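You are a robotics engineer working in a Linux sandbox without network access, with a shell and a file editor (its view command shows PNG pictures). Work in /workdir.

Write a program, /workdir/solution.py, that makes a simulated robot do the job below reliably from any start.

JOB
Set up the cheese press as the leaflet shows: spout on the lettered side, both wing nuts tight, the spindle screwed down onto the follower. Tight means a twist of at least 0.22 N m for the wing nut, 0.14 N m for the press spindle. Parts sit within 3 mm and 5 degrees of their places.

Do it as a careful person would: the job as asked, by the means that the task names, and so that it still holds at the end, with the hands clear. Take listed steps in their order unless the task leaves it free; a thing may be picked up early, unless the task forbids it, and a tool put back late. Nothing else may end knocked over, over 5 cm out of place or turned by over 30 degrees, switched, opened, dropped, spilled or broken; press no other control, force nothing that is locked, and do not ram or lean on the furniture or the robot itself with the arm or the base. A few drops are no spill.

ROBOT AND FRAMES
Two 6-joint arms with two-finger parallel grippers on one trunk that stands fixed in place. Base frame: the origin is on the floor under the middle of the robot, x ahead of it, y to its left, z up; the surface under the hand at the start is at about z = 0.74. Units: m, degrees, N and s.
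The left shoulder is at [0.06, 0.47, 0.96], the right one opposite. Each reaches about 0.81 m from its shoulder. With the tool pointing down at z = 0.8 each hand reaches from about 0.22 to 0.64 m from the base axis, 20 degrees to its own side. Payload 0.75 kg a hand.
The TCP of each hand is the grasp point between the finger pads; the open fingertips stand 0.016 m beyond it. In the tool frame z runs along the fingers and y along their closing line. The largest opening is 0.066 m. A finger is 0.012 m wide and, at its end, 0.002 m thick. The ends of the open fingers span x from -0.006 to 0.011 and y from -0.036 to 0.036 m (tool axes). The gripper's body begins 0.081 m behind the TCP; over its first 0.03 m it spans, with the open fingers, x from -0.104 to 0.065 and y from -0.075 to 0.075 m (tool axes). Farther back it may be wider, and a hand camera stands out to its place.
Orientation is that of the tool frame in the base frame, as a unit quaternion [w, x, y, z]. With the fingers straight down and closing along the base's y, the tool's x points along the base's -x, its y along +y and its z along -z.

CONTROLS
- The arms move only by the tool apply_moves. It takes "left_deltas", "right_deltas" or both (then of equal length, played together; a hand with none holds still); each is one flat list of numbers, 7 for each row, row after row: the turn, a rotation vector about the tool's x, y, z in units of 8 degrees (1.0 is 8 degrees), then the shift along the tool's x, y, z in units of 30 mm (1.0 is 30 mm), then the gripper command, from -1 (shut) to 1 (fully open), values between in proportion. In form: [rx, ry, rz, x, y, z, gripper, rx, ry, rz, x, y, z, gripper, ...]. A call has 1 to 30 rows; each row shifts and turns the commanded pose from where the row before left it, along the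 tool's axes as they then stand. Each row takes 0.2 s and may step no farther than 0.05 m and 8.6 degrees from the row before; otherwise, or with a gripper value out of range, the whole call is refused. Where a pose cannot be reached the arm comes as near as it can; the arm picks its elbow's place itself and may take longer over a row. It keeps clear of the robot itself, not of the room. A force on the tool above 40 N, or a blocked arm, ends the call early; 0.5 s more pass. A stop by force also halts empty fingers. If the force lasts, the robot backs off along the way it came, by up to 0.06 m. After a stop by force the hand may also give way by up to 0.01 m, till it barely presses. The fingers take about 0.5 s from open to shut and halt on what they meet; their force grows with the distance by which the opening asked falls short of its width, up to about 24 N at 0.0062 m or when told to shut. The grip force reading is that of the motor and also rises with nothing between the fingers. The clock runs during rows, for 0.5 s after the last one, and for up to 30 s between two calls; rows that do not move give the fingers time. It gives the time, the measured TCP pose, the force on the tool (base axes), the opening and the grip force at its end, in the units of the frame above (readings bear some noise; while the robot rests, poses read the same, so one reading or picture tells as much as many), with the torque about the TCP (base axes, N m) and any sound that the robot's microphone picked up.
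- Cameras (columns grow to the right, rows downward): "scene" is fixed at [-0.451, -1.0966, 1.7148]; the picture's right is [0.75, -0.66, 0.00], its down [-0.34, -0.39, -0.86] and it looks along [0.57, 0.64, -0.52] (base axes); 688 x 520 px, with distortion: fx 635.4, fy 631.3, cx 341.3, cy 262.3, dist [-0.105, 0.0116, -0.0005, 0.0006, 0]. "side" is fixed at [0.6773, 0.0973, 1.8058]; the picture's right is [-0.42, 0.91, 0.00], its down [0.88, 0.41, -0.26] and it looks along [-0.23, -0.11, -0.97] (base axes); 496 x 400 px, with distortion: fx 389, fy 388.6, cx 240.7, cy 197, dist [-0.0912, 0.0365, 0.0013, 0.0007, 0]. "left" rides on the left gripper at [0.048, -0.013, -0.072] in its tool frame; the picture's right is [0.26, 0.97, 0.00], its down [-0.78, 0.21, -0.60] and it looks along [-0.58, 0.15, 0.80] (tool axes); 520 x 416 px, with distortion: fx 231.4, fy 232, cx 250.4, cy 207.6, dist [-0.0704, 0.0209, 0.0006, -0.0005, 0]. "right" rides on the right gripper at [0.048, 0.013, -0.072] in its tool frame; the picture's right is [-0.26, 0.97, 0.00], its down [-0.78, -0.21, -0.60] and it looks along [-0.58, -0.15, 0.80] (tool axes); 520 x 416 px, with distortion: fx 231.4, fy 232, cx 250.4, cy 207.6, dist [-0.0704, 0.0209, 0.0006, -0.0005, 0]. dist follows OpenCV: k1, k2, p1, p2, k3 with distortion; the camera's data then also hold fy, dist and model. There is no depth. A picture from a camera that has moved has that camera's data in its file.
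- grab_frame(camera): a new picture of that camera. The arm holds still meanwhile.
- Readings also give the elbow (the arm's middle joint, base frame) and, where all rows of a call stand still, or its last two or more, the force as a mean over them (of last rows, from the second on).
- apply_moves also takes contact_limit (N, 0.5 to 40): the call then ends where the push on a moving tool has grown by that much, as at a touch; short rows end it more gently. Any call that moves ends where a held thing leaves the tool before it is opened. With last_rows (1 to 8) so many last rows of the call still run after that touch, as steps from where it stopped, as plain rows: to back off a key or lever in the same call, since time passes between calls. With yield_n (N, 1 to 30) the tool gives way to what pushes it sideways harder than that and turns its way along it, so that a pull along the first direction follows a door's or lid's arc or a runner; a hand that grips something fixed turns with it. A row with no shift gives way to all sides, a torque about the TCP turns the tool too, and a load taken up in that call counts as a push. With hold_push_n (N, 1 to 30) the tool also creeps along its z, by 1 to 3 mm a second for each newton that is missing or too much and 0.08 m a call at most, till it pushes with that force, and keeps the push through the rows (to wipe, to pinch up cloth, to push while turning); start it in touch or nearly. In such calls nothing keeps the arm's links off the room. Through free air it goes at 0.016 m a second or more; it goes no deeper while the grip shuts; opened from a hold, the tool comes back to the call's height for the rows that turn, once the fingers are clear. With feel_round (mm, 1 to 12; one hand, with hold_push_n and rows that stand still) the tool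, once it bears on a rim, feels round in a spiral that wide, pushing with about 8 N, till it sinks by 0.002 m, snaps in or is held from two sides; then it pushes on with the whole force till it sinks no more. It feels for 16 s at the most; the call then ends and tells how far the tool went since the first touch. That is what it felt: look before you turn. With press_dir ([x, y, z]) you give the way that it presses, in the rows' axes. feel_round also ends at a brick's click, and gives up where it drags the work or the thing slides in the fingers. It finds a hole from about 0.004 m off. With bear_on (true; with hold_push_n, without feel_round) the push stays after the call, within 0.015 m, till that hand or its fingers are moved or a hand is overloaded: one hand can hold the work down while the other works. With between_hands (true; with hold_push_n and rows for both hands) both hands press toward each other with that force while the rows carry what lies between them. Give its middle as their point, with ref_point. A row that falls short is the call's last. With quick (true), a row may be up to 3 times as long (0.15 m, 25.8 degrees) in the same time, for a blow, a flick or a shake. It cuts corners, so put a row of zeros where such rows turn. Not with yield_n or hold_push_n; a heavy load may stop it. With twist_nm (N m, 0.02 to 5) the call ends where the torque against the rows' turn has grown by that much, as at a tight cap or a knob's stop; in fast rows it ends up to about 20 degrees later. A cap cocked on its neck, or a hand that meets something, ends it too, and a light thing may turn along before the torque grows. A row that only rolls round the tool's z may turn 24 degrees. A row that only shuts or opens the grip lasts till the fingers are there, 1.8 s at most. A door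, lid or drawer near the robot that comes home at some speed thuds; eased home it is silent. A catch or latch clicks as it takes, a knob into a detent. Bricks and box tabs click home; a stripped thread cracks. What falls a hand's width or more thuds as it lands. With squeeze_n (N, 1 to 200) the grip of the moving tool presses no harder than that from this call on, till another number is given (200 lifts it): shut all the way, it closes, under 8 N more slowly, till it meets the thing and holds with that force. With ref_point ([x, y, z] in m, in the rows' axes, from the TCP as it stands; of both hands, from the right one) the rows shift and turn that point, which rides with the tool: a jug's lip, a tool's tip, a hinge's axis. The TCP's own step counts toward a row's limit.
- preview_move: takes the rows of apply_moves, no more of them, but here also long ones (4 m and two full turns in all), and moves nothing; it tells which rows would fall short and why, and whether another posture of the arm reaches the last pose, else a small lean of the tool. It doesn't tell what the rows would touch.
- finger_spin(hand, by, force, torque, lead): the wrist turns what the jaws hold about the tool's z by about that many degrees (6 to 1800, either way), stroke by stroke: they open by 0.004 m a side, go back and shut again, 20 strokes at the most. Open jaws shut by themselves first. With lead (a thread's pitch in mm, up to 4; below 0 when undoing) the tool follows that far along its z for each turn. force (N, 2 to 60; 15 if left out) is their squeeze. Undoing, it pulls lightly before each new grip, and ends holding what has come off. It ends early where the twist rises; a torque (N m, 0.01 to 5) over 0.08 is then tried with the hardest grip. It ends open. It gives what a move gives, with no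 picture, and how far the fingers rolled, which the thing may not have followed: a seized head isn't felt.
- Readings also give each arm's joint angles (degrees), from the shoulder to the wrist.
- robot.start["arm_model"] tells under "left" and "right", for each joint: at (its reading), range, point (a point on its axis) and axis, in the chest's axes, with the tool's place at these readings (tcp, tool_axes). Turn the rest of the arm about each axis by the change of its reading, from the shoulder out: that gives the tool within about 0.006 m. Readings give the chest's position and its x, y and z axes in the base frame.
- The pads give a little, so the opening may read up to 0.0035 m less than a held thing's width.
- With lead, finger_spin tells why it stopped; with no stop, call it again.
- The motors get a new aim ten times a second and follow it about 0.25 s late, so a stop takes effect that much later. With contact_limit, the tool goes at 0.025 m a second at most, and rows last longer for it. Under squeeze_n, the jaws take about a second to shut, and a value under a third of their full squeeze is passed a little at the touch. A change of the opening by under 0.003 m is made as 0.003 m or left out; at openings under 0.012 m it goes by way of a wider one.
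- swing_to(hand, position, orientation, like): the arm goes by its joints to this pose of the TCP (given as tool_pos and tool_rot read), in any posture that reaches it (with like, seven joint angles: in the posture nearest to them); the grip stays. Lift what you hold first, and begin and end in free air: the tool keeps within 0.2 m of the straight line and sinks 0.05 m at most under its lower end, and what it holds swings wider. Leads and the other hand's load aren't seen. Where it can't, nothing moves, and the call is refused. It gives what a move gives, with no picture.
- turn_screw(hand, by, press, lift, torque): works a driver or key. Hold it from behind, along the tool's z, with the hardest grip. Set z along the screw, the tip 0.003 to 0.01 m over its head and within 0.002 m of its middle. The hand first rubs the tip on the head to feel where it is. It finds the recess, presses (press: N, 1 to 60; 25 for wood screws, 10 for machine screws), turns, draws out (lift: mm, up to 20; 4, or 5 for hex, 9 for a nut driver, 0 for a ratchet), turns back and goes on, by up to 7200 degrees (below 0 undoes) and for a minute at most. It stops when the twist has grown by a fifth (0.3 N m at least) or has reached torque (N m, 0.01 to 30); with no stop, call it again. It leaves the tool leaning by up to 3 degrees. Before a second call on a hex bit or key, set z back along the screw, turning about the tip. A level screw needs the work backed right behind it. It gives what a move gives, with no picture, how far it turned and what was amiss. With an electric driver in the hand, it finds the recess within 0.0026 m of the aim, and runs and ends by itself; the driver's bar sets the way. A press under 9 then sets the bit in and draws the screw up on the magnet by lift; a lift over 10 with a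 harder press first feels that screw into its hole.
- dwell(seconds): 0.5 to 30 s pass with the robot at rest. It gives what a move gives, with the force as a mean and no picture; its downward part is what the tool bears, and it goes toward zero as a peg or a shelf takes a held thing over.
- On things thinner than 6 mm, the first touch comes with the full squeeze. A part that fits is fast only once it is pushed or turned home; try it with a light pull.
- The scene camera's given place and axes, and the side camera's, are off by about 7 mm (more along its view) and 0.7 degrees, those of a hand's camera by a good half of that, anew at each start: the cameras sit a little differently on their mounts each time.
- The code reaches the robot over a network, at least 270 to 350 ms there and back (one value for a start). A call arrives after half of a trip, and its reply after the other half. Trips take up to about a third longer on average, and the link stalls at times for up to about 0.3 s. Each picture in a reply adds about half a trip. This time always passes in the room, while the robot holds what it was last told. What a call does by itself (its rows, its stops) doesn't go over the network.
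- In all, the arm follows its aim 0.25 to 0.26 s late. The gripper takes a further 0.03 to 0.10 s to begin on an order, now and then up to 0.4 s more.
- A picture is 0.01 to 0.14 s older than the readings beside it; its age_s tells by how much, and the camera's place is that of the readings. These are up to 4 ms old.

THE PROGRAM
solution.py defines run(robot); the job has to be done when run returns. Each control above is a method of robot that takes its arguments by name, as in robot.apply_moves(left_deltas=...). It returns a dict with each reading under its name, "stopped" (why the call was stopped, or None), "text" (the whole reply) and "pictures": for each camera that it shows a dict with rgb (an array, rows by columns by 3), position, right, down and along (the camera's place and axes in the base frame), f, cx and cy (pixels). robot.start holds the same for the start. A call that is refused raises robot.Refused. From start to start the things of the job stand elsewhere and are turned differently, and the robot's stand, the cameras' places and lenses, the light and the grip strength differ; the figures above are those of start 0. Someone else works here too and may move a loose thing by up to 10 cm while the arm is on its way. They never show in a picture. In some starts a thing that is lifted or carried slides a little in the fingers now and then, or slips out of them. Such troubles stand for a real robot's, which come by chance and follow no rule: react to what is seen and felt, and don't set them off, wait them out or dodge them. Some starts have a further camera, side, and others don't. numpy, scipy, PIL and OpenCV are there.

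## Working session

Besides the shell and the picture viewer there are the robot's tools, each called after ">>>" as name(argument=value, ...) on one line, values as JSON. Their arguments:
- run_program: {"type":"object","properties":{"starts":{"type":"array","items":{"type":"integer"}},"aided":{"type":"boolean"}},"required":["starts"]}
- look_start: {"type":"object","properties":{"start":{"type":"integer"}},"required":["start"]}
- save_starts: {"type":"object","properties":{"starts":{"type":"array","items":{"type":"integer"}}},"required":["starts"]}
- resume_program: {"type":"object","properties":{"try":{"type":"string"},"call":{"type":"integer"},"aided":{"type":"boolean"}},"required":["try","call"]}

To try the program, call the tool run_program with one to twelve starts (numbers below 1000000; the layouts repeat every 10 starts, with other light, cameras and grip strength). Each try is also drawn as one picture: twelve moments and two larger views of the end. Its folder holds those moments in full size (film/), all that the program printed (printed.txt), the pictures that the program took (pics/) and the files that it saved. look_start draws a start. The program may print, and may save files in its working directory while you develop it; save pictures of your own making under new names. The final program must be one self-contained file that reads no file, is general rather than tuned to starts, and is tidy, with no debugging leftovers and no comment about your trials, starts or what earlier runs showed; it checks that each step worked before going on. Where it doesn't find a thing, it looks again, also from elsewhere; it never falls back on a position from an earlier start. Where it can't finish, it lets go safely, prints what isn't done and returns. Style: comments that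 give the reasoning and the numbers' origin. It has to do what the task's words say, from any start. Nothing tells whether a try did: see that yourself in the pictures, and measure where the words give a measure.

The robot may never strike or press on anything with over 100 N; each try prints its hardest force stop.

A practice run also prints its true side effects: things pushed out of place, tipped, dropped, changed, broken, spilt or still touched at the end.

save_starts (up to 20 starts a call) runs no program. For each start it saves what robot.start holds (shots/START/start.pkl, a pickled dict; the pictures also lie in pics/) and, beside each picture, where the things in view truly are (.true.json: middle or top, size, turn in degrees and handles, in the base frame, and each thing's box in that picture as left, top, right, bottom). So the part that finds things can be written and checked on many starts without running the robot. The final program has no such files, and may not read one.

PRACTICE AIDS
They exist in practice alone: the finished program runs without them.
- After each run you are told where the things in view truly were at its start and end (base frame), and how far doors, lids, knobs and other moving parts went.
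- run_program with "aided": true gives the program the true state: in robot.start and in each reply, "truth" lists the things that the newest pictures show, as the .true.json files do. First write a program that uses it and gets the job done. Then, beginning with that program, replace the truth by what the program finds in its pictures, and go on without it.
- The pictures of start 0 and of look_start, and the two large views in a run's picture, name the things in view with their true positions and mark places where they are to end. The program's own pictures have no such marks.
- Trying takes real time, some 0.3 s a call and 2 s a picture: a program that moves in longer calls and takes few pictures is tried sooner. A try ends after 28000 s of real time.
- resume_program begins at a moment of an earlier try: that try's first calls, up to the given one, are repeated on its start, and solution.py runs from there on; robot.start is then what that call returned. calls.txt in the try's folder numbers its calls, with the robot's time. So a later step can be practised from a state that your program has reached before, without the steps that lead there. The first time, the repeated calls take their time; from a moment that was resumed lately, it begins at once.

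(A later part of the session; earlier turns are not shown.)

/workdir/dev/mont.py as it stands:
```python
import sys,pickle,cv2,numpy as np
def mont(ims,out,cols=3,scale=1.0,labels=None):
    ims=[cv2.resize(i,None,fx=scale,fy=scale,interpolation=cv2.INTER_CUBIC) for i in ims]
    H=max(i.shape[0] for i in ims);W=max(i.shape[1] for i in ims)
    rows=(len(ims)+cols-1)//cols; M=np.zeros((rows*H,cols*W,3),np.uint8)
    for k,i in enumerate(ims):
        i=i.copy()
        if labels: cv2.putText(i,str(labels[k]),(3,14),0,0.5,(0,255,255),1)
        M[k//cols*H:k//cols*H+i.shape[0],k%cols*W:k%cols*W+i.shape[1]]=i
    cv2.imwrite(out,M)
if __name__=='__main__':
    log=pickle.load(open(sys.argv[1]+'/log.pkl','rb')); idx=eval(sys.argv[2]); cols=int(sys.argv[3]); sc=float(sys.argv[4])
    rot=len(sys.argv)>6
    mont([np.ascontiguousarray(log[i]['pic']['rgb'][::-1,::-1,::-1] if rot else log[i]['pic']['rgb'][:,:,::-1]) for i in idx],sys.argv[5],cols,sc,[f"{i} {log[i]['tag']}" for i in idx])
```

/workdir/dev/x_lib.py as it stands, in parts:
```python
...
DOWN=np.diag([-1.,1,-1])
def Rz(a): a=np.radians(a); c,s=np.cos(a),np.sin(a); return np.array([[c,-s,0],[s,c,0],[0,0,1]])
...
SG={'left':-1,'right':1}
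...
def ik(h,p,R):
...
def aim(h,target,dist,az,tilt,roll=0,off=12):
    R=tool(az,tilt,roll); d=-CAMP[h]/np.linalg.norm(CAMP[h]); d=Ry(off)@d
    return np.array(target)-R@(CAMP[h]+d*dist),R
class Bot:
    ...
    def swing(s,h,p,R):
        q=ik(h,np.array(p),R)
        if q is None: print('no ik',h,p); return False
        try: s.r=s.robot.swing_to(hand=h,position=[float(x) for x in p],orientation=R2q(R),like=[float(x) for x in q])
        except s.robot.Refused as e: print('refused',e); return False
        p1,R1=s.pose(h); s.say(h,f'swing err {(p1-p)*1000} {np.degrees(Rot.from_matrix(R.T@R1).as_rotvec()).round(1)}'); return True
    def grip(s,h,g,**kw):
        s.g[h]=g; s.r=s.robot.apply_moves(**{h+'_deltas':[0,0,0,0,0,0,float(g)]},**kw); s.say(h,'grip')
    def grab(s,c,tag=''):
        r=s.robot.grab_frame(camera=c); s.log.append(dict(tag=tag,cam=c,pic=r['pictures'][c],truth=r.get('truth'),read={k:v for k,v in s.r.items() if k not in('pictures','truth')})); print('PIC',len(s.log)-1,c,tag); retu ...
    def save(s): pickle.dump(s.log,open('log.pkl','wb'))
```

```bash
cd /workdir; sed -n 1,110p runs/004_start0/printed.txt | cut -c1-130 | sed 's/  */ /g' | grep -v "^swing err" | awk 'NR<=78'
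```

```text
swing [ 350. -300. 980.] [-0.7 1.1 -7.8] [ 0.12 1.54 -0.2 0.2 0.36 0.12] [5.0, 4.2, 0.0]
dwell [ 350. -300. 980.] [-1.4 0.6 -8.1] [0.12 1.34 0. 0.2 0.26 0.02] [5.1, 3.8, 0.5]
m [ 370. -300. 980.] [-4.4 -1.8 -5.4] [-0.04 0.09 0.96 0.2 -0.15 -0.04] [-4.1, -2.9, -1.7]
m [ 368. -300. 980.] [-2.2 -1.8 -5.2] [-0.2 0.5 0.48 0.2 0.02 -0.2 ] [-2.5, -0.8, -1.1]
m [ 366. -300. 980.] [-0.4 -1.1 -5.2] [-0.25 0.82 0.09 0.1 0.09 -0.35] [1.4, -0.1, -0.1]
m [ 363. -300. 980.] [ 0.8 -1.3 -6.6] [-0.29 1.19 -0.18 0.1 0.19 -0.39] [5.5, 1.8, -0.3]
m [ 360. -300. 980.] [ 0.6 -1.7 -8.5] [-0.34 1.57 -0.15 0.1 0.28 -0.44] [6.3, 4.1, 0.2]
m [ 355. -300. 980.] [-0.3 -1.5 -8.4] [-0.25 1.45 0.02 0.1 0.23 -0.35] [6.7, 3.8, 0.4]
m [ 350. -300. 980.] [ 0. 0.1 -8.5] [-0.08 1.64 -0.2 0.1 0.26 -0.28] [6.0, 2.5, 1.1]
m [ 330. -300. 980.] [ 0.7 0.2 -7.5] [-0.1 1.55 -0.24 0.1 0.19 -0.3 ] [4.5, 3.7, 0.4]
m [ 350. -300. 980.] [-3.1 -0.2 -5.2] [ 0.12 0.34 0.6 0.1 -0.14 0.12] [-3.5, -2.0, -1.0]
m [ 350. -280. 980.] [-1.7 -2.4 -3.9] [-0.23 0.33 0.46 0.1 0.11 -0.43] [-3.8, -2.4, -1.5]
m [ 350. -282. 980.] [-1.6 -0.3 -3.8] [ 0.05 0.52 0.12 0.1 0.15 -0.05] [-0.3, -0.4, -0.6]
m [ 350. -284. 980.] [-1.3 1.3 -3.8] [ 0.22 0.72 -0.11 0.1 0.29 0.22] [0.8, 0.1, 0.9]
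m [ 350. -287. 980.] [-1. 1.7 -4.9] [ 0.25 1.01 -0.26 0.1 0.35 0.15] [2.7, 2.5, 1.0]
m [ 350. -290. 980.] [-0.9 0.6 -6.9] [ 0.07 1.3 -0.2 0.1 0.3 0.07] [5.2, 3.1, 0.9]
m [ 350. -295. 980.] [-0.7 0.3 -9. ] [-0.01 1.57 -0.06 0.1 0.18 0.09] [5.1, 4.5, 0.6]
m [ 350. -300. 980.] [-0.1 0.5 -9.3] [ 0.02 1.74 -0.1 0.1 0.16 -0.08] [6.1, 3.2, 2.1]
m [ 350. -320. 980.] [-0.6 -0.2 -9.2] [-0.05 1.49 0.08 0.1 0.02 0.05] [4.5, 2.4, 0.7]
m [ 350. -300. 980.] [-3.5 -2.1 -5.2] [-0.08 0.14 0.9 0.1 -0.24 -0.28] [-4.2, -2.2, -1.5]
m [ 350. -300. 1000.] [-1.6 -1.3 -9.8] [-0.08 1.05 0.78 0.1 -0.33 -0.28] [-1.6, -1.1, -2.7]
m [ 350. -300. 998.] [-1.6 -1.3 -7.3] [-0.08 0.97 0.39 0.1 0.14 -0.28] [-0.8, 0.8, -0.7]
m [ 350. -300. 996.] [-0.8 -0.8 -5.4] [-0.08 0.89 0.09 0.1 0.22 -0.28] [0.7, -0.1, 0.9]
m [ 350. -300. 993.] [ 0.2 -0.1 -2.6] [-0.08 0.76 -0.35 0.1 0.39 -0.28] [1.7, 0.8, 2.0]
m [ 350. -300. 990.] [-0.4 -0.3 -2.6] [-0.08 0.62 -0.19 0.1 0.36 -0.28] [2.0, 0.6, 2.8]
m [ 350. -300. 985.] [-0.6 -0.2 -1.8] [-0.08 0.39 -0.1 0.1 0.21 -0.28] [0.6, 0.3, 2.4]
m [ 350. -300. 980.] [-0.9 -0.6 -2.3] [-0.08 0.34 0.1 0.1 0.16 -0.28] [0.2, -0.2, 2.7]
m [ 350. -300. 960.] [ 0.2 0.1 -1.7] [-0.08 0.58 -0.34 0.1 0.27 -0.28] [0.3, -0.1, 2.6]
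m [ 350. -300. 980.] [ -1.7 -1.2 -12.6] [-0.08 1.64 0.6 0.1 -0.34 -0.28] [1.3, 0.4, -3.1]
dwell [ 350. -300. 980.] [ -1.2 -0.9 -11.1] [-0.08 1.54 0.4 0.1 -0.14 -0.28] [2.0, 1.8, -2.2]
r [ 357. -312. 957.] [-0.2 -0.7 -0.3] [ 0.2 0.27 -0.33 -0.48 0.43 0.46] [-0.2, -0.4, 3.0]
r [ 355. -289. 982.] [-2.4 -0.6 -5.2] [-0.11 0.32 0.61 0.39 -0.26 0. ] [-4.9, -2.7, -1.7]
r [ 368. -323. 991.] [ 1.3 -0.7 -8.1] [ 0.1 1.62 -0.37 -0.5 0.34 0.26] [6.1, 2.9, 1.5]
r [ 340. -304. 956.] [ 0.3 -2.8 -7.3] [-0.46 1.36 -0.19 -0.01 0.4 -0.55] [5.4, 2.5, 0.4]
r [ 356. -306. 1005.] [-2.6 -1.6 -5.4] [-0.38 0.02 0.99 0.44 -0.62 -0.46] [-3.9, -3.6, -1.2]
r [ 359. -306. 962.] [-0.7 -0.7 -0.3] [ 0.16 0.21 -0.21 -0.39 0.6 0.46] [-1.2, 0.0, 2.3]
r [ 349. -281. 1002.] [ -1.6 -2.6 -13. ] [-0.01 1.33 0.98 -0.32 -0.39 0. ] [1.3, 0.9, -3.7]
r [ 355. -308. 975.] [-0.5 1. -7.7] [-0. 1.51 -0.26 0.38 0.32 -0.41] [4.8, 3.4, -0.1]
r [ 329. -283. 994.] [ -1.9 -3.9 -12. ] [-0.21 1.27 0.91 -0.32 -0.18 0.01] [0.8, 0.2, -4.0]
r [ 342. -317. 978.] [-1.5 1.7 -6.9] [ 0.05 1.29 -0.09 0.49 0.31 -0.29] [4.6, 4.4, 0.3]
r [ 345. -315. 960.] [-1.4 -0.6 -0.2] [ 0.24 -0.05 0.08 -0.26 0.28 -0.24] [-1.0, 0.1, 3.9]
r [ 335. -278. 973.] [-2.1 -3.2 -5.8] [-0.07 0.27 0.73 -0.4 -0.26 -0.14] [-3.6, -2.1, -1.0]
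r [ 347. -277. 980.] [-2.3 -2.4 -5.9] [-0.23 0.16 0.94 0.25 -0.45 -0.62] [-4.0, -2.7, -2.0]
r [ 372. -302. 993.] [-4.2 -0.4 -4.9] [ 0.23 -0.1 1.04 0.13 -0.38 0.41] [-4.4, -2.2, -2.0]
swing [ 420. -120. 970.] [-2.4 -1.7 -7.3] [ 0.11 0.21 1.08 0. -0.39 -0.09] [-5.5, -6.1, -2.7]
dwell [ 420. -120. 970.] [-2. -1.4 -7.1] [ 0.11 0.31 0.88 0. -0.39 0.01] [-5.8, -4.9, -1.9]
m [ 440. -120. 970.] [-2.3 -2.4 -7.6] [-0.05 0.12 1.29 0. -0.5 0.15] [-6.6, -7.1, -1.5]
m [ 438. -120. 970.] [-0.3 -2.4 -8.1] [-0.2 0.6 0.53 0. -0.13 -0.1 ] [2.4, 2.1, 1.7]
m [ 436. -120. 970.] [ 0.8 -2.7 -10.3] [-0.25 0.97 0.29 0. -0.06 -0.25] [4.1, 3.4, 2.6]
m [ 433. -120. 970.] [ 0.3 -1.9 -14.3] [-0.18 1.52 0.14 0. 0.03 -0.28] [6.5, 5.8, 2.0]
m [ 430. -120. 970.] [ 0.8 -2.2 -18.9] [-0.21 2.07 0.12 0. 0.01 -0.31] [8.7, 8.5, 0.6]
m [ 425. -120. 970.] [ 1. -2.1 -18.7] [-0.2 2.15 -0.08 0. 0.13 -0.3 ] [7.9, 7.5, 0.9]
m [ 420. -120. 970.] [ 1.3 -1.8 -18. ] [-0.19 2.21 -0.22 0. 0.21 -0.29] [8.5, 8.0, -0.1]
m [ 400. -120. 970.] [ 0.5 -2.4 -17. ] [-0.23 1.84 0.23 0. 0.03 -0.53] [7.6, 6.9, 0.4]
m [ 420. -120. 970.] [-2.1 -2.7 -7.4] [-0.09 0.11 1.28 0. -0.59 0.11] [-6.5, -6.1, -1.5]
m [ 420. -100. 970.] [-1. -3. -8.] [-0.08 0.32 1.11 0. -0.43 -0.38] [-7.1, -5.6, -2.0]
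m [ 420. -102. 970.] [-0.8 -0.5 -7.7] [ 0.07 0.78 0.18 0. -0.06 -0.13] [-3.7, -4.0, -1.3]
m [ 420. -104. 970.] [ -0.9 0.1 -10.5] [0.13 1.15 0.05 0. 0.1 0.03] [3.8, 4.1, 2.2]
m [ 420. -107. 970.] [ -1.2 -0.4 -15.8] [ 0.06 1.69 0.14 0. -0.02 0.06] [6.7, 6.8, 1.0]
m [ 420. -110. 970.] [ -0.3 0.6 -18.5] [ 0.1 2.21 -0.26 0. 0.25 0. ] [7.9, 7.8, 0.8]
m [ 420. -115. 970.] [ -1.1 0.3 -18.9] [ 0.1 2.17 -0.02 0. 0.14 0.1 ] [8.3, 9.0, 1.0]
m [ 420. -120. 970.] [ -0.8 0.5 -18.4] [ 0.11 2.31 -0.22 0. 0.21 0.11] [7.3, 9.2, 0.6]
m [ 420. -140. 970.] [ -0.2 -0.1 -17.6] [-0.01 2.15 -0.12 0. 0.07 0.19] [7.7, 6.2, 0.0]
m [ 420. -120. 970.] [-2.2 -2. -7.2] [ 0.01 0.21 0.98 0. -0.39 -0.29] [-5.8, -6.3, -1.9]
m [ 420. -120. 990.] [ -1.5 -1.4 -10. ] [ 0.01 0.57 1.04 0. -0.5 -0.19] [-5.1, -4.7, -2.3]
m [ 420. -120. 988.] [-1.5 -1.3 -7.7] [ 0.01 0.56 0.56 0. -0.02 -0.19] [-6.2, -5.2, -2.1]
m [ 420. -120. 986.] [-0.8 -0.8 -5.7] [ 0.01 0.56 0.18 0. 0.06 -0.19] [2.2, 1.3, 2.2]
m [ 420. -120. 983.] [-0.9 -0.7 -5.8] [ 0.01 0.55 0.13 0. 0.12 -0.19] [1.7, 2.1, 2.1]
m [ 420. -120. 980.] [-0.9 -1. -5.7] [ 0.01 0.53 0.19 0. 0.08 -0.19] [2.7, 2.1, 2.8]
m [ 420. -120. 975.] [-0.8 -0.9 -5.5] [ 0.01 0.58 0.22 0. 0.1 -0.19] [1.5, 2.0, 1.7]
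m [ 420. -120. 970.] [-1.2 -1.2 -5.8] [ 0.01 0.51 0.38 0. 0.01 -0.19] [1.6, 1.7, 1.7]
m [ 420. -120. 950.] [-1.4 -1.1 -3. ] [ 0.01 0.17 0.18 0. 0.15 -0.19] [0.2, 0.8, 2.6]
m [ 420. -120. 970.] [ -2.2 -2. -11.5] [ 0.01 0.61 1.18 0.1 -0.59 -0.19] [-4.6, -5.0, -1.7]
dwell [ 420. -120. 970.] [-1.7 -1.4 -9.4] [ 0.01 0.61 0.78 0.1 -0.29 -0.19] [-3.5, -4.6, -0.9]
r [ 416. -108. 981.] [-3.1 -0. -6.8] [ 0.06 0.2 1. 0.54 -0.51 -0.28] [-5.9, -7.5, -2.0]
r [441. -97. 946.] [-3.1 -4.4 -6.9] [ 0.01 -0.19 1.71 -0.4 -0.24 0.08] [-7.3, -7.6, -1.0]
r [402. -96. 989.] [ -1.2 3.8 -18.3] [ 0.36 2.46 -0.66 0.16 0.27 0.53] [9.0, 10.0, 0.5]
r [435. -99. 958.] [-0.8 -0.2 -3.7] [ 0. 0.66 -0.42 0.22 0.41 -0.41] [0.2, 1.0, 2.4]
```

```bash
cd /workdir/dev
cat > zoom.py <<'EOF'
import sys,pickle,cv2,numpy as np
from mont import mont
def crop(rgb,x0,y0,w,h,s,grid=10,gain=1.0):
    im=cv2.resize(np.ascontiguousarray(rgb[y0:y0+h,x0:x0+w,::-1]),None,fx=s,fy=s,interpolation=cv2.INTER_CUBIC)
    im=np.clip(im*gain,0,255).astype(np.uint8)
    for x in range((x0//grid+1)*grid,x0+w,grid):
        X=int((x-x0+.5)*s); cv2.line(im,(X,0),(X,6),(0,255,255),1); 
        if x%(2*grid)==0: cv2.putText(im,str(x),(X-12,18),0,0.4,(0,255,255),1)
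    for y in range((y0//grid+1)*grid,y0+h,grid):
        Y=int((y-y0+.5)*s); cv2.line(im,(0,Y),(6,Y),(0,255,255),1)
        if y%(2*grid)==0: cv2.putText(im,str(y),(8,Y+4),0,0.4,(0,255,255),1)
    return im
EOF
python3 -c "
from zoom import *
L=pickle.load(open('../runs/003_start0/log.pkl','rb'))
ims=[crop(L[3]['pic']['rgb'],190,85,75,90,6,gain=1.3),crop(L[20]['pic']['rgb'],255,75,75,90,6,gain=1.3),crop(L[8]['pic']['rgb'],205,100,75,90,6,gain=1.5),crop(L[10]['pic']['rgb'],190,105,90,90,5,gain=1.3),
crop(L[12]['pic']['rgb'],215,75,75,90,6,gain=1.6),crop(L[4]['pic']['rgb'],0,70,75,90,6,gain=2),crop(L[5]['pic']['rgb'],270,125,110,90,4,gain=1.6),crop(L[7]['pic']['rgb'],255,80,75,90,6,gain=1.6),
crop(L[18]['pic']['rgb'],215,120,75,90,6,gain=1.2),crop(L[15]['pic']['rgb'],160,90,75,90,6,gain=1.2),crop(L[5]['pic']['rgb'],260,160,75,90,6,gain=1.6),crop(L[20]['pic']['rgb'],90,40,75,90,6,gain=2)]
mont(ims,'../v/a.png',4)
"
```

```text
(no output)
```

View /workdir/v/a.png

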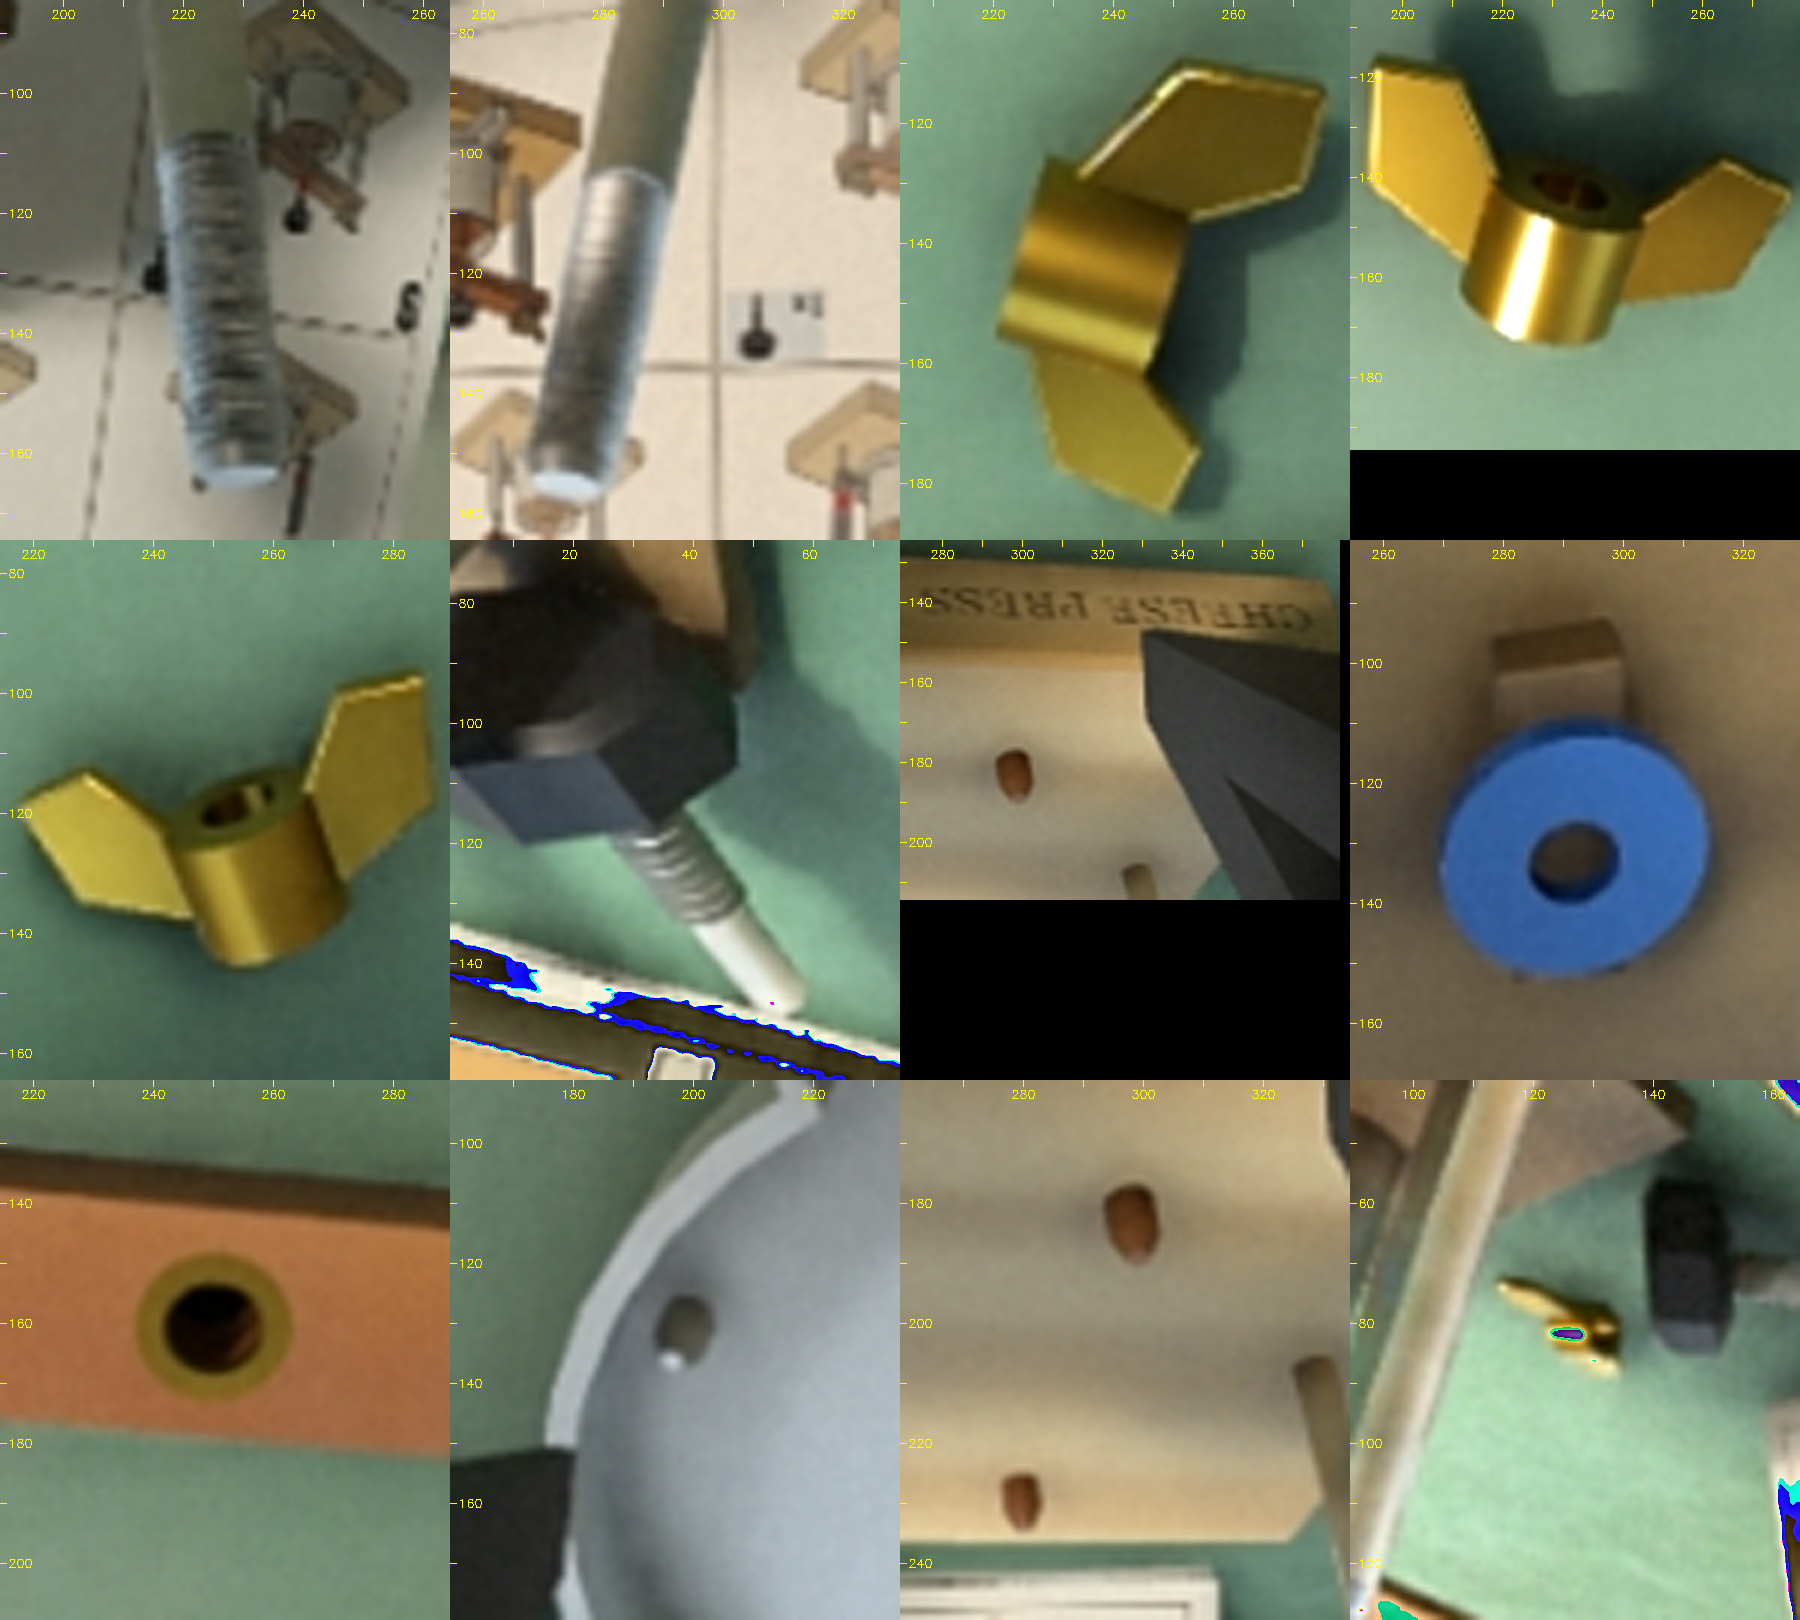

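```bash
cd /workdir/dev; cat > x_vis.py <<'EOF'
import numpy as np, cv2, pickle
from x_lib import *
def rotv(v): return Rot.from_rotvec(v).as_matrix()
def T(p=(0,0,0),R=np.eye(3)):
    M=np.eye(4);M[:3,:3]=R;M[:3,3]=p;return M
def app(M,P): return P@M[:3,:3].T+M[:3,3]
inv=np.linalg.inv
class View:
    def __init__(s,pic):
        s.rgb=pic['rgb'];s.img=cv2.GaussianBlur(s.rgb.astype(np.float32),(0,0),0.6)
        s.f=np.array([pic['f'],pic.get('fy',pic['f'])]);s.c=np.array([pic['cx'],pic['cy']]);s.dist=np.array(pic['dist'],float)
        R=np.array([pic['right'],pic['down'],pic['along']]).T; u,_,vt=np.linalg.svd(R)
        s.T=T(pic['position'],u@vt); s.T0=s.T.copy(); s.mask=None
    def pix(s,Q):
        z=np.maximum(Q[...,2],1e-4);x=Q[...,0]/z;y=Q[...,1]/z;r2=x*x+y*y;k1,k2,p1,p2,k3=s.dist
        k=1+r2*(k1+r2*(k2+r2*k3))
        return np.stack([x*k+2*p1*x*y+p2*(r2+2*x*x),y*k+p1*(r2+2*y*y)+2*p2*x*y],-1)*s.f+s.c
    def project(s,P): return s.pix(app(inv(s.T),P))
    def ray(s,uv):
        K=np.array([[s.f[0],0,s.c[0]],[0,s.f[1],s.c[1]],[0,0,1]])
        n=cv2.undistortPoints(np.array(uv,float).reshape(-1,1,2),K,s.dist).reshape(-1,2)
        return np.c_[n,np.ones(len(n))]@s.T[:3,:3].T
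    def onz(s,uv,z):
        d=s.ray(uv);c=s.T[:3,3];return c+d*((z-c[2])/d[:,2:])
    def sample(s,uv): return cv2.remap(s.img,uv[...,0].astype(np.float32),uv[...,1].astype(np.float32),cv2.INTER_LINEAR,borderMode=cv2.BORDER_REPLICATE)
class Model:
    def __init__(s): s.P=np.zeros((0,3));s.D=np.zeros((0,3));s.cyls=[];s.solids=[];s.sil=[];s.step=0.003
    def line(s,a,b,n=None):
        a,b=np.array(a,float),np.array(b,float);L=np.linalg.norm(b-a);n=n or max(2,int(round(L/s.step)))
        s.P=np.vstack([s.P,a+np.outer((np.arange(n)+.5)/n,b-a)]);s.D=np.vstack([s.D,np.tile((b-a)/L,(n,1))])
    def circle(s,x,y,z,r,n=None,keep=None):
        n=n or max(16,int(2*np.pi*r/s.step));a=np.arange(n)*2*np.pi/n
        P=np.c_[x+r*np.cos(a),y+r*np.sin(a),np.full(n,z)];D=np.c_[-np.sin(a),np.cos(a),np.zeros(n)]
        k=keep(P) if keep else np.ones(n,bool)
        s.P=np.vstack([s.P,P[k]]);s.D=np.vstack([s.D,D[k]])
    def cyl(s,x,y,z0,z1,r,bore=0,rims=(1,1),n=None,ns=None):
        for z,k in zip((z0,z1),rims):
            if k:
                s.circle(x,y,z,r,n)
                if bore: s.circle(x,y,z,bore,n)
        s.sil.append((x,y,z0,z1,r,ns or max(2,int(round((z1-z0)/s.step)))));s.cyls.append((x,y,z0,z1,r,bore))
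    def prism(s,poly,lo,hi,axis=2,edges=True,n=None):
        poly=np.array(poly,float);ax=[i for i in range(3) if i!=axis]
        def up(p,h): v=np.zeros(3);v[ax]=p;v[axis]=h;return v
        pl=[np.r_[up([0,0],1),hi],np.r_[up([0,0],-1),-lo]]
        for a,b in zip(poly,np.roll(poly,-1,0)):
            m=np.array([b[1]-a[1],a[0]-b[0]]);m/=np.linalg.norm(m)
            if m@(poly.mean(0)-a)>0:m=-m
            pl.append(np.r_[up(m,0),m@a])
            if edges: s.line(up(a,lo),up(b,lo),n);s.line(up(a,hi),up(b,hi),n);s.line(up(a,lo),up(a,hi),n)
        s.solids.append(np.array(pl))
    def box(s,x0,x1,y0,y1,z0,z1,**k): s.prism([(x0,y0),(x1,y0),(x1,y1),(x0,y1)],z0,z1,**k)
    def contour(s,c):
        P=[s.P];D=[s.D]
        for x,y,z0,z1,r,n in s.sil:
            d=np.hypot(c[0]-x,c[1]-y);a=np.arctan2(c[1]-y,c[0]-x);b=np.arccos(min(r/d,1))
            for t in(a+b,a-b):
                P.append(np.c_[np.full(n,x+r*np.cos(t)),np.full(n,y+r*np.sin(t)),z0+(np.arange(n)+.5)/n*(z1-z0)]);D.append(np.tile([0,0,1.],(n,1)))
        return np.vstack(P),np.vstack(D)
    def hides(s,P,c,shrink=0.0002):
        d=c-P;L=np.linalg.norm(d,axis=1);d=d/L[:,None]+1e-9;hid=np.zeros(len(P),bool)
        for pl in s.solids:
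            den=d@pl[:,:3].T;t=(pl[:,3]-shrink-P@pl[:,:3].T)/den
            hid|=np.minimum(np.where(den>0,t,9).min(1),L)>np.maximum(np.where(den<0,t,-9).max(1),0)
        A=d[:,0]**2+d[:,1]**2
        for x,y,z0,z1,r,bore in s.cyls:
            ta,tb=(z0+shrink-P[:,2])/d[:,2],(z1-shrink-P[:,2])/d[:,2]
            px,py=P[:,0]-x,P[:,1]-y;m=-(px*d[:,0]+py*d[:,1])/A;e=(px*px+py*py)/A-m*m
            w=np.sqrt(np.maximum((r-shrink)**2/A-e,0))
            lo=np.maximum(np.maximum(np.minimum(ta,tb),0),m-w);hi=np.minimum(np.minimum(np.maximum(ta,tb),L),m+w)
            k=hi>lo
            if bore:
                w=np.sqrt(np.maximum((bore+shrink)**2/A-e,0));k&=(lo<m-w)|(hi>m+w)
            hid|=k
        return hid
def visible(v,m,M,others=()):
    c=v.T[:3,3];cl=app(inv(M),c);P,D=m.contour(cl);W=app(M,P);Q=app(inv(v.T),W);uv=v.pix(Q);h,w=v.rgb.shape[:2]
    ok=(Q[:,2]>0.01)&(np.hypot(Q[:,0],Q[:,1])<1.7*Q[:,2])&(uv>3).all(1)&(uv<[w-4,h-4]).all(1)&~m.hides(P,cl)
    for m2,M2 in others: ok&=~m2.hides(app(inv(M2),W),app(inv(M2),c))
    if v.mask is not None:
        i=np.clip(uv.round().astype(int),0,[w-1,h-1]);ok&=~v.mask[i[:,1],i[:,0]]
    t=v.project(W+1e-4*D@M[:3,:3].T)-uv;t/=np.linalg.norm(t,axis=1)[:,None]+1e-12
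    return ok,P,uv,np.c_[t[:,1],-t[:,0]]
def edges(v,uv,n,reach):
    s=np.arange(-reach-1,reach+1.01,0.5);t=np.c_[-n[:,1],n[:,0]]
    base=uv[:,None]+n[:,None]*s[None,:,None]
    I=sum(v.sample(base+k*t[:,None]) for k in(-1,0,1))/3
    g=np.linalg.norm(I[:,2:]-I[:,:-2],axis=2);s=s[1:-1]
    pk=(g[:,1:-1]>=g[:,:-2])&(g[:,1:-1]>g[:,2:]);a,b,c=g[:,:-2],g[:,1:-1],g[:,2:]
    off=s[1:-1]+0.25*(a-c)/np.minimum(a-2*b+c,-1e-6)
    st=b/(I[:,2:-2].mean(2)+25)
    sc=pk*np.minimum(st,0.25)*np.exp(-0.5*(off/(0.7*reach))**2)
    j=sc.argmax(1);i=np.arange(len(uv));return off[i,j],st[i,j]*pk[i,j]
def darkmask(v):
    g=v.img.max(2);sat=(g-v.img.min(2))
    m=((g<75)&(sat<22)).astype(np.uint8);m=cv2.morphologyEx(m,cv2.MORPH_OPEN,np.ones((5,5),np.uint8))
    n,lab=cv2.connectedComponents(m);keep=set(lab[-1])|set(lab[200:,0])|set(lab[200:,-1]);keep.discard(0)
    v.mask=cv2.dilate(np.isin(lab,list(keep)).astype(np.uint8),np.ones((7,7),np.uint8))>0
def bump(M,x): return T(M[:3,3]+x[:3],rotv(x[3:6])@M[:3,:3])
def draw(v,bodies,s=2,roi=None,gain=1.2):
    im=cv2.resize(np.clip(v.rgb[:,:,::-1]*gain,0,255).astype(np.uint8),None,fx=s,fy=s,interpolation=cv2.INTER_CUBIC)
    for k,(m,M) in enumerate(bodies):
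        ok,P,uv,n=visible(v,m,M,[b for j,b in enumerate(bodies) if j!=k])
        for p in uv[ok]: cv2.circle(im,tuple(((p+.5)*s*16-8).round().astype(int)),14,(255,0,255),-1,cv2.LINE_AA,4)
    if roi is not None: x,y,w,h=roi; im=im[max(y,0)*s:(y+h)*s,max(x,0)*s:(x+w)*s]
    return im
def score_map(v,uv,n,reach):
    gx=cv2.Sobel(v.img,-1,1,0)/8;gy=cv2.Sobel(v.img,-1,0,1)/8;den=(v.img.mean(2)+25)
    if not hasattr(v,'maps'):
        v.maps=[]
        for k in range(8):
            a=k*np.pi/8;g=np.linalg.norm(gx*np.cos(a)+gy*np.sin(a),axis=2)-np.linalg.norm(-gx*np.sin(a)+gy*np.cos(a),axis=2)
            g=np.clip(g/den/0.1,0,1)
            if v.mask is not None: g[v.mask]=0.15
            v.maps.append(cv2.copyMakeBorder(cv2.GaussianBlur(cv2.dilate(g,np.ones((3,3),np.uint8)),(0,0),1.2),80,80,80,80,cv2.BORDER_CONSTANT,value=0.15))
    S=np.zeros((2*reach+1,2*reach+1),np.float32);b=(np.round(np.arctan2(n[:,1],n[:,0])/np.pi*8)%8).astype(int)
    for (x,y),k in zip(uv.round().astype(int)+80,b): S+=v.maps[k][y-reach:y+reach+1,x-reach:x+reach+1]
    return S/max(len(uv),1)
def coarse(v,bodies,reach=30):
    best=(-1,None);T0=v.T.copy()
    for roll in(-4,-2,0,2,4):
      for dz in(-.012,0,.012):
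        v.T=T0@T([0,0,dz],Rz(roll));U=[];N=[]
        for k,(m,M) in enumerate(bodies):
            ok,P,uv,n=visible(v,m,M);U.append(uv[ok]);N.append(n[ok])
        S=score_map(v,np.vstack(U),np.vstack(N),reach);y,x=np.unravel_index(S.argmax(),S.shape)
        if S.max()>best[0]: best=(S.max(),v.T@T(R=rotv(np.array([y-reach,-(x-reach),0])/v.f[0]*0.85)))
    v.T=best[1];return best[0]
def solve(views,build,x0,sig,reaches=(8,6,4,3,2,2),camsig=(0.01,0.06),verbose=False):
    """build(x)->bodies per view index.  Fits shape/pose numbers x and a free correction of each camera."""
    x=np.array(x0,float);sig=np.array(sig,float);nx=len(x);N=nx+6*len(views)
    for reach in reaches:
        H=np.zeros((N,N));g=np.zeros(N);H[:nx,:nx]=np.diag(1/sig**2);g[:nx]=(x0-x)/sig**2
        B=build(x);Bs=[build(x+np.eye(nx)[k]*sig[k]*1e-3) for k in range(nx)];stats=[]
        for vi,v in enumerate(views):
            bodies=B(vi) if callable(B) else B;c=v.T[:3,3];o=nx+6*vi;res=[]
            w=np.r_[[camsig[0]]*3,[camsig[1]]*3]**-2.;H[o:o+6,o:o+6]+=np.diag(w);g[o:o+6]+=w*np.r_[v.T0[:3,3]-c,Rot.from_matrix(v.T0[:3,:3]@v.T[:3,:3].T).as_rotvec()]
            for k,(m,M) in enumerate(bodies):
                ok,P,uv,n=visible(v,m,M,[b for j,b in enumerate(bodies) if j!=k])
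                if ok.sum()==0: continue
                uv,n=uv[ok],n[ok];off,st=edges(v,uv,n,reach);W=app(M,P[ok]);J=np.zeros((len(uv),nx+6))
                for j in range(nx):
                    m2,M2=(Bs[j](vi) if callable(B) else Bs[j])[k];P2=m2.contour(app(inv(M2),c))[0]
                    if len(P2)==len(P): J[:,j]=((v.project(app(M2,P2[ok]))-uv)*n).sum(1)/(sig[j]*1e-3)
                for j in range(6): J[:,nx+j]=((v.pix(app(inv(bump(v.T,np.eye(6)[j]*1e-6)),W))-uv)*n).sum(1)/1e-6
                wt=np.clip(st/0.1,0,1)*(st>0.03)/(1+(off/(0.25*reach))**2)**2/1.0
                idx=np.r_[np.arange(nx),o+np.arange(6)];H[np.ix_(idx,idx)]+=J.T@(J*wt[:,None]);g[idx]+=J.T@(wt*off);res.append(np.abs(off)+9*(st<0.03))
            r=np.concatenate(res) if res else np.array([9.]);stats.append((len(r),round(float((r<1).mean()),2),round(float(np.median(r)),2)))
        d=np.linalg.solve(H,g);x+=d[:nx]
        for vi,v in enumerate(views): v.T=bump(v.T,d[nx+6*vi:nx+6*vi+6])
    return x,np.sqrt(np.diag(inv(H))),stats
EOF
cat > m1.py <<'EOF'
from x_vis import *
from mont import mont
L=pickle.load(open('../runs/003_start0/log.pkl','rb'))
def base(h=.03,rx=.095,px=.048,py=.045,ph=.008,pr=.003,top=.2055,rr=.004):
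    m=Model();m.step=.006;m.box(-.12,.12,-.08,.08,0,h,n=20)
    for s in(-1,1):
        m.cyl(s*rx,0,h,top,rr,n=10,ns=20)
        for t in(-1,1): m.cyl(s*px,t*py,h,h+ph,pr,n=10,ns=3,rims=(1,0))
    return m
if __name__=='__main__':
  for i,pts in [(19,[(885,1294),(964,1276),(908,1372),(1005,1341)]),(4,[(944,291),(1026,323),(882,345),(976,403)])]:
    v=View(L[i]['pic']); ox,oy=(624,998) if i==19 else (624,0)
    uv=np.array([519,415])-(np.array(pts)-[ox,oy])/1.2
    print(v.onz(uv,0.775))
  idx=[4,5,19,18,6,3];V=[View(L[i]['pic']) for i in idx]
  B=[(base(),T([.55,.002,.74],Rz(-94)))]
  for v in V: darkmask(v); print(coarse(v,B))
  x,s,st=solve(V,lambda x:[(base(*x),B[0][1])],[.03,.095,.048,.045,.008,.003,.2055,.004],[.003,.003,.003,.003,.001,.001,.001,.001],reaches=(10,10,8,8,6,4,3,2,2))
  print(x,s[:8],st)
  for v in V: D=inv(v.T0)@v.T; print((v.T[:3,3]-v.T0[:3,3])*1000,Rot.from_matrix(v.T[:3,:3]@v.T0[:3,:3].T).as_rotvec(degrees=True))
  mont([draw(v,[(base(*x),B[0][1])],2)[::-1,::-1] for v in V],'../v/a.png',3,0.6)
EOF
python3 m1.py
```

```text
[[ 0.6213  0.025   0.775 ]
 [ 0.6193 -0.0781  0.775 ]
 [ 0.5196  0.0333  0.775 ]
 [ 0.5144 -0.0679  0.775 ]]
[[ 0.615   0.0541  0.775 ]
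 [ 0.595  -0.0462  0.775 ]
 [ 0.52    0.0731  0.775 ]
 [ 0.5005 -0.0308  0.775 ]]
0.71010274
0.7779144
0.7696694
0.8460851
0.5445623
0.6693454
[0.031  0.0956 0.0479 0.0477 0.008  0.0037 0.2035 0.004 ] [0.0005 0.0002 0.0001 0.0002 0.001  0.0001 0.0006 0.0001] [(219, 0.96, 0.25), (149, 0.93, 0.3), (265, 0.97, 0.25), (129, 0.92, 0.17), (89, 0.74, 0.41), (69, 0.91, 0.19)]
[ 0.2227 -6.4013 -8.4494] [-3.5502 -1.9775  4.4993]
[-2.2275 -6.4934 -7.7527] [-3.6474 -1.6945  4.3669]
[0.1484 8.6259 0.7302] [2.2371 2.5512 0.2135]
[ 1.7379 10.4526  2.8085] [2.5632 2.085  0.0528]
[ 3.1137 -7.5117 10.3646] [-5.3966  1.0723  5.678 ]
[-1.0321 -2.6067 -7.0322] [-4.6316 -1.9994  3.7385]
```

View /workdir/v/a.png

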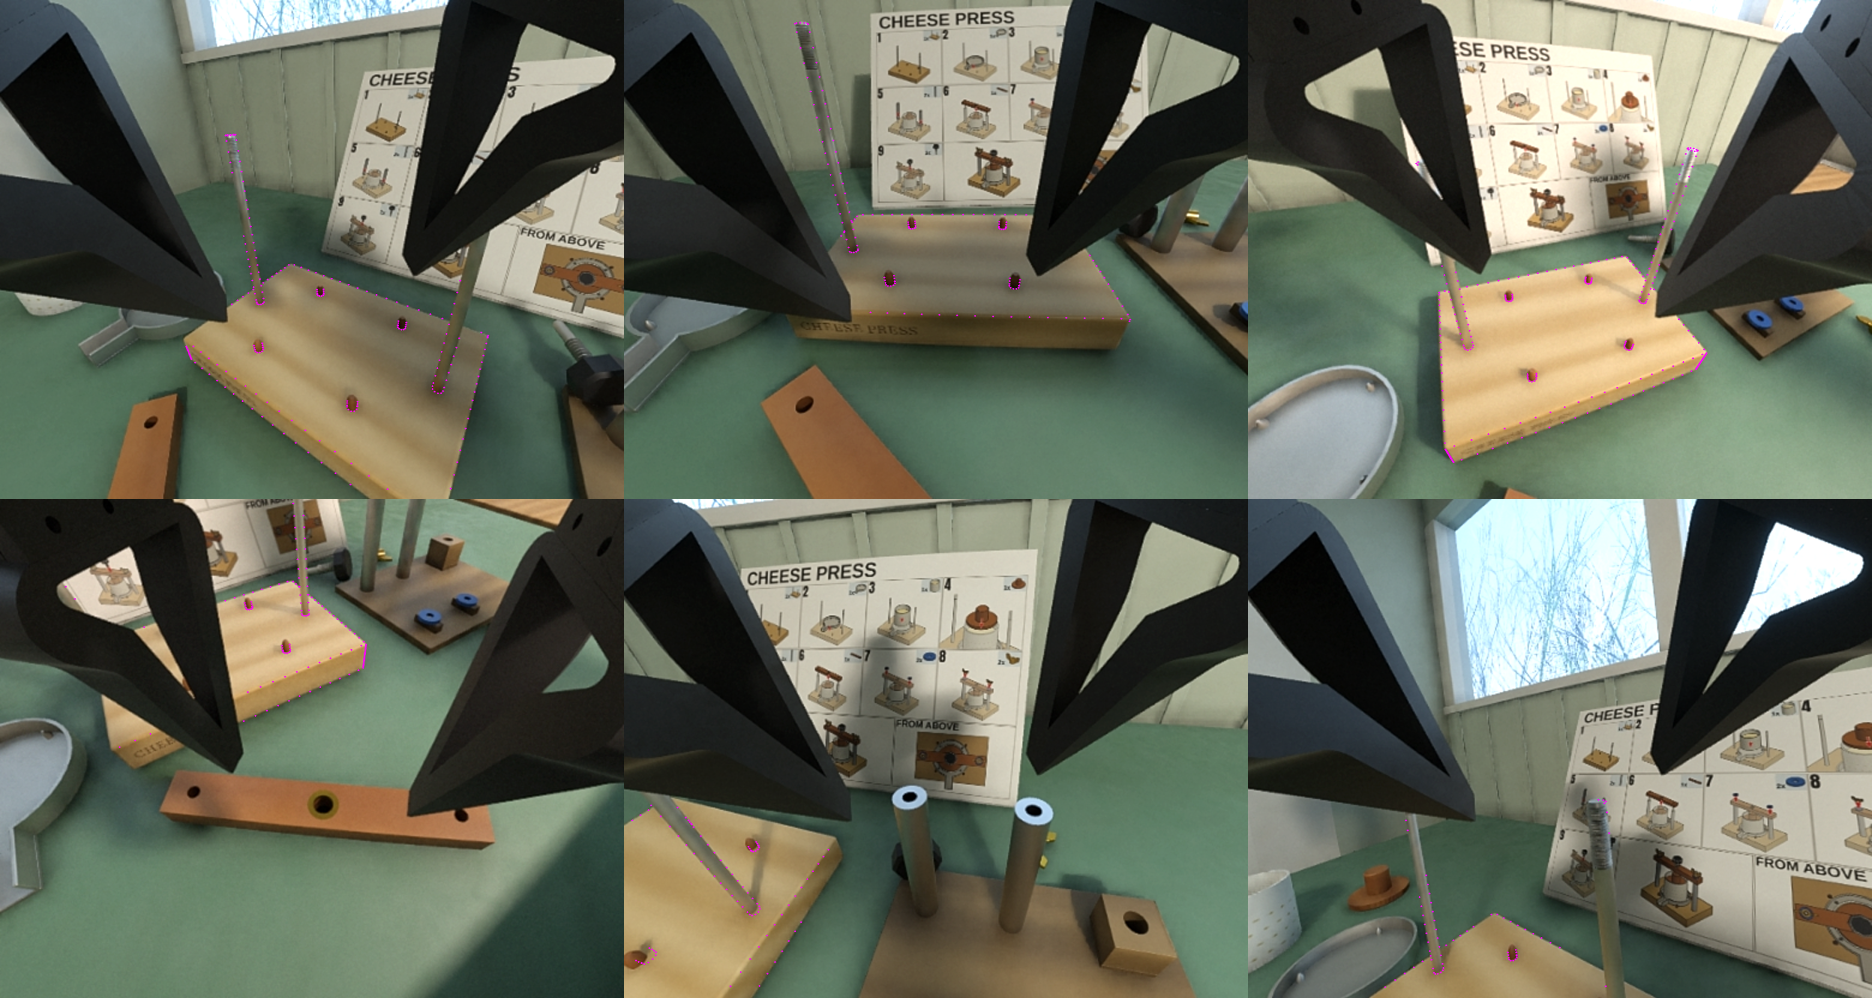

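```bash
cd /workdir/dev; cat > x3.py <<'EOF'
def run(robot):
    b=Bot(robot); rng=np.random.default_rng(1)
    base=[t for t in robot.start['truth'] if 'base' in t['name']][0]; c=np.array(base['centre']);c[2]=0.78
    park={'left':[0.3,0.45,1.05],'right':[0.3,-0.45,1.05]}
    for h in park: b.swing(h,park[h],DOWN)
    for h in ['right','left']:
        s=SG[h]; n=0
        while n<32:
            az=rng.uniform(-60,110)*s; ti=rng.uniform(-25,55); ro=rng.uniform(-130,130) if n%2 else rng.uniform(-40,40)
            p,R=aim(h,c+rng.uniform(-.04,.04,3)*[1,1,0],rng.uniform(0.26,0.42),az,ti,ro,off=rng.uniform(5,25))
            q=ik(h,p,R)
            if q is None or p[2]<0.99 or q[5]<15 or p[0]>0.62 or abs(q[4])>80 or q[3]<22: continue
            if b.swing(h,p,R): b.grab(h,'cal'); n+=1
        b.swing(h,[0.33,-0.45*s,0.86],DOWN)
        for g in (1,0.6,0.2,-0.2,-0.6,-1): b.grip(h,g); b.grab(h,'gap')
        b.grip(h,1); b.swing(h,park[h],DOWN)
    b.save()
EOF
cat x_lib.py x3.py > ../solution.py
```

```text
(no output)
```

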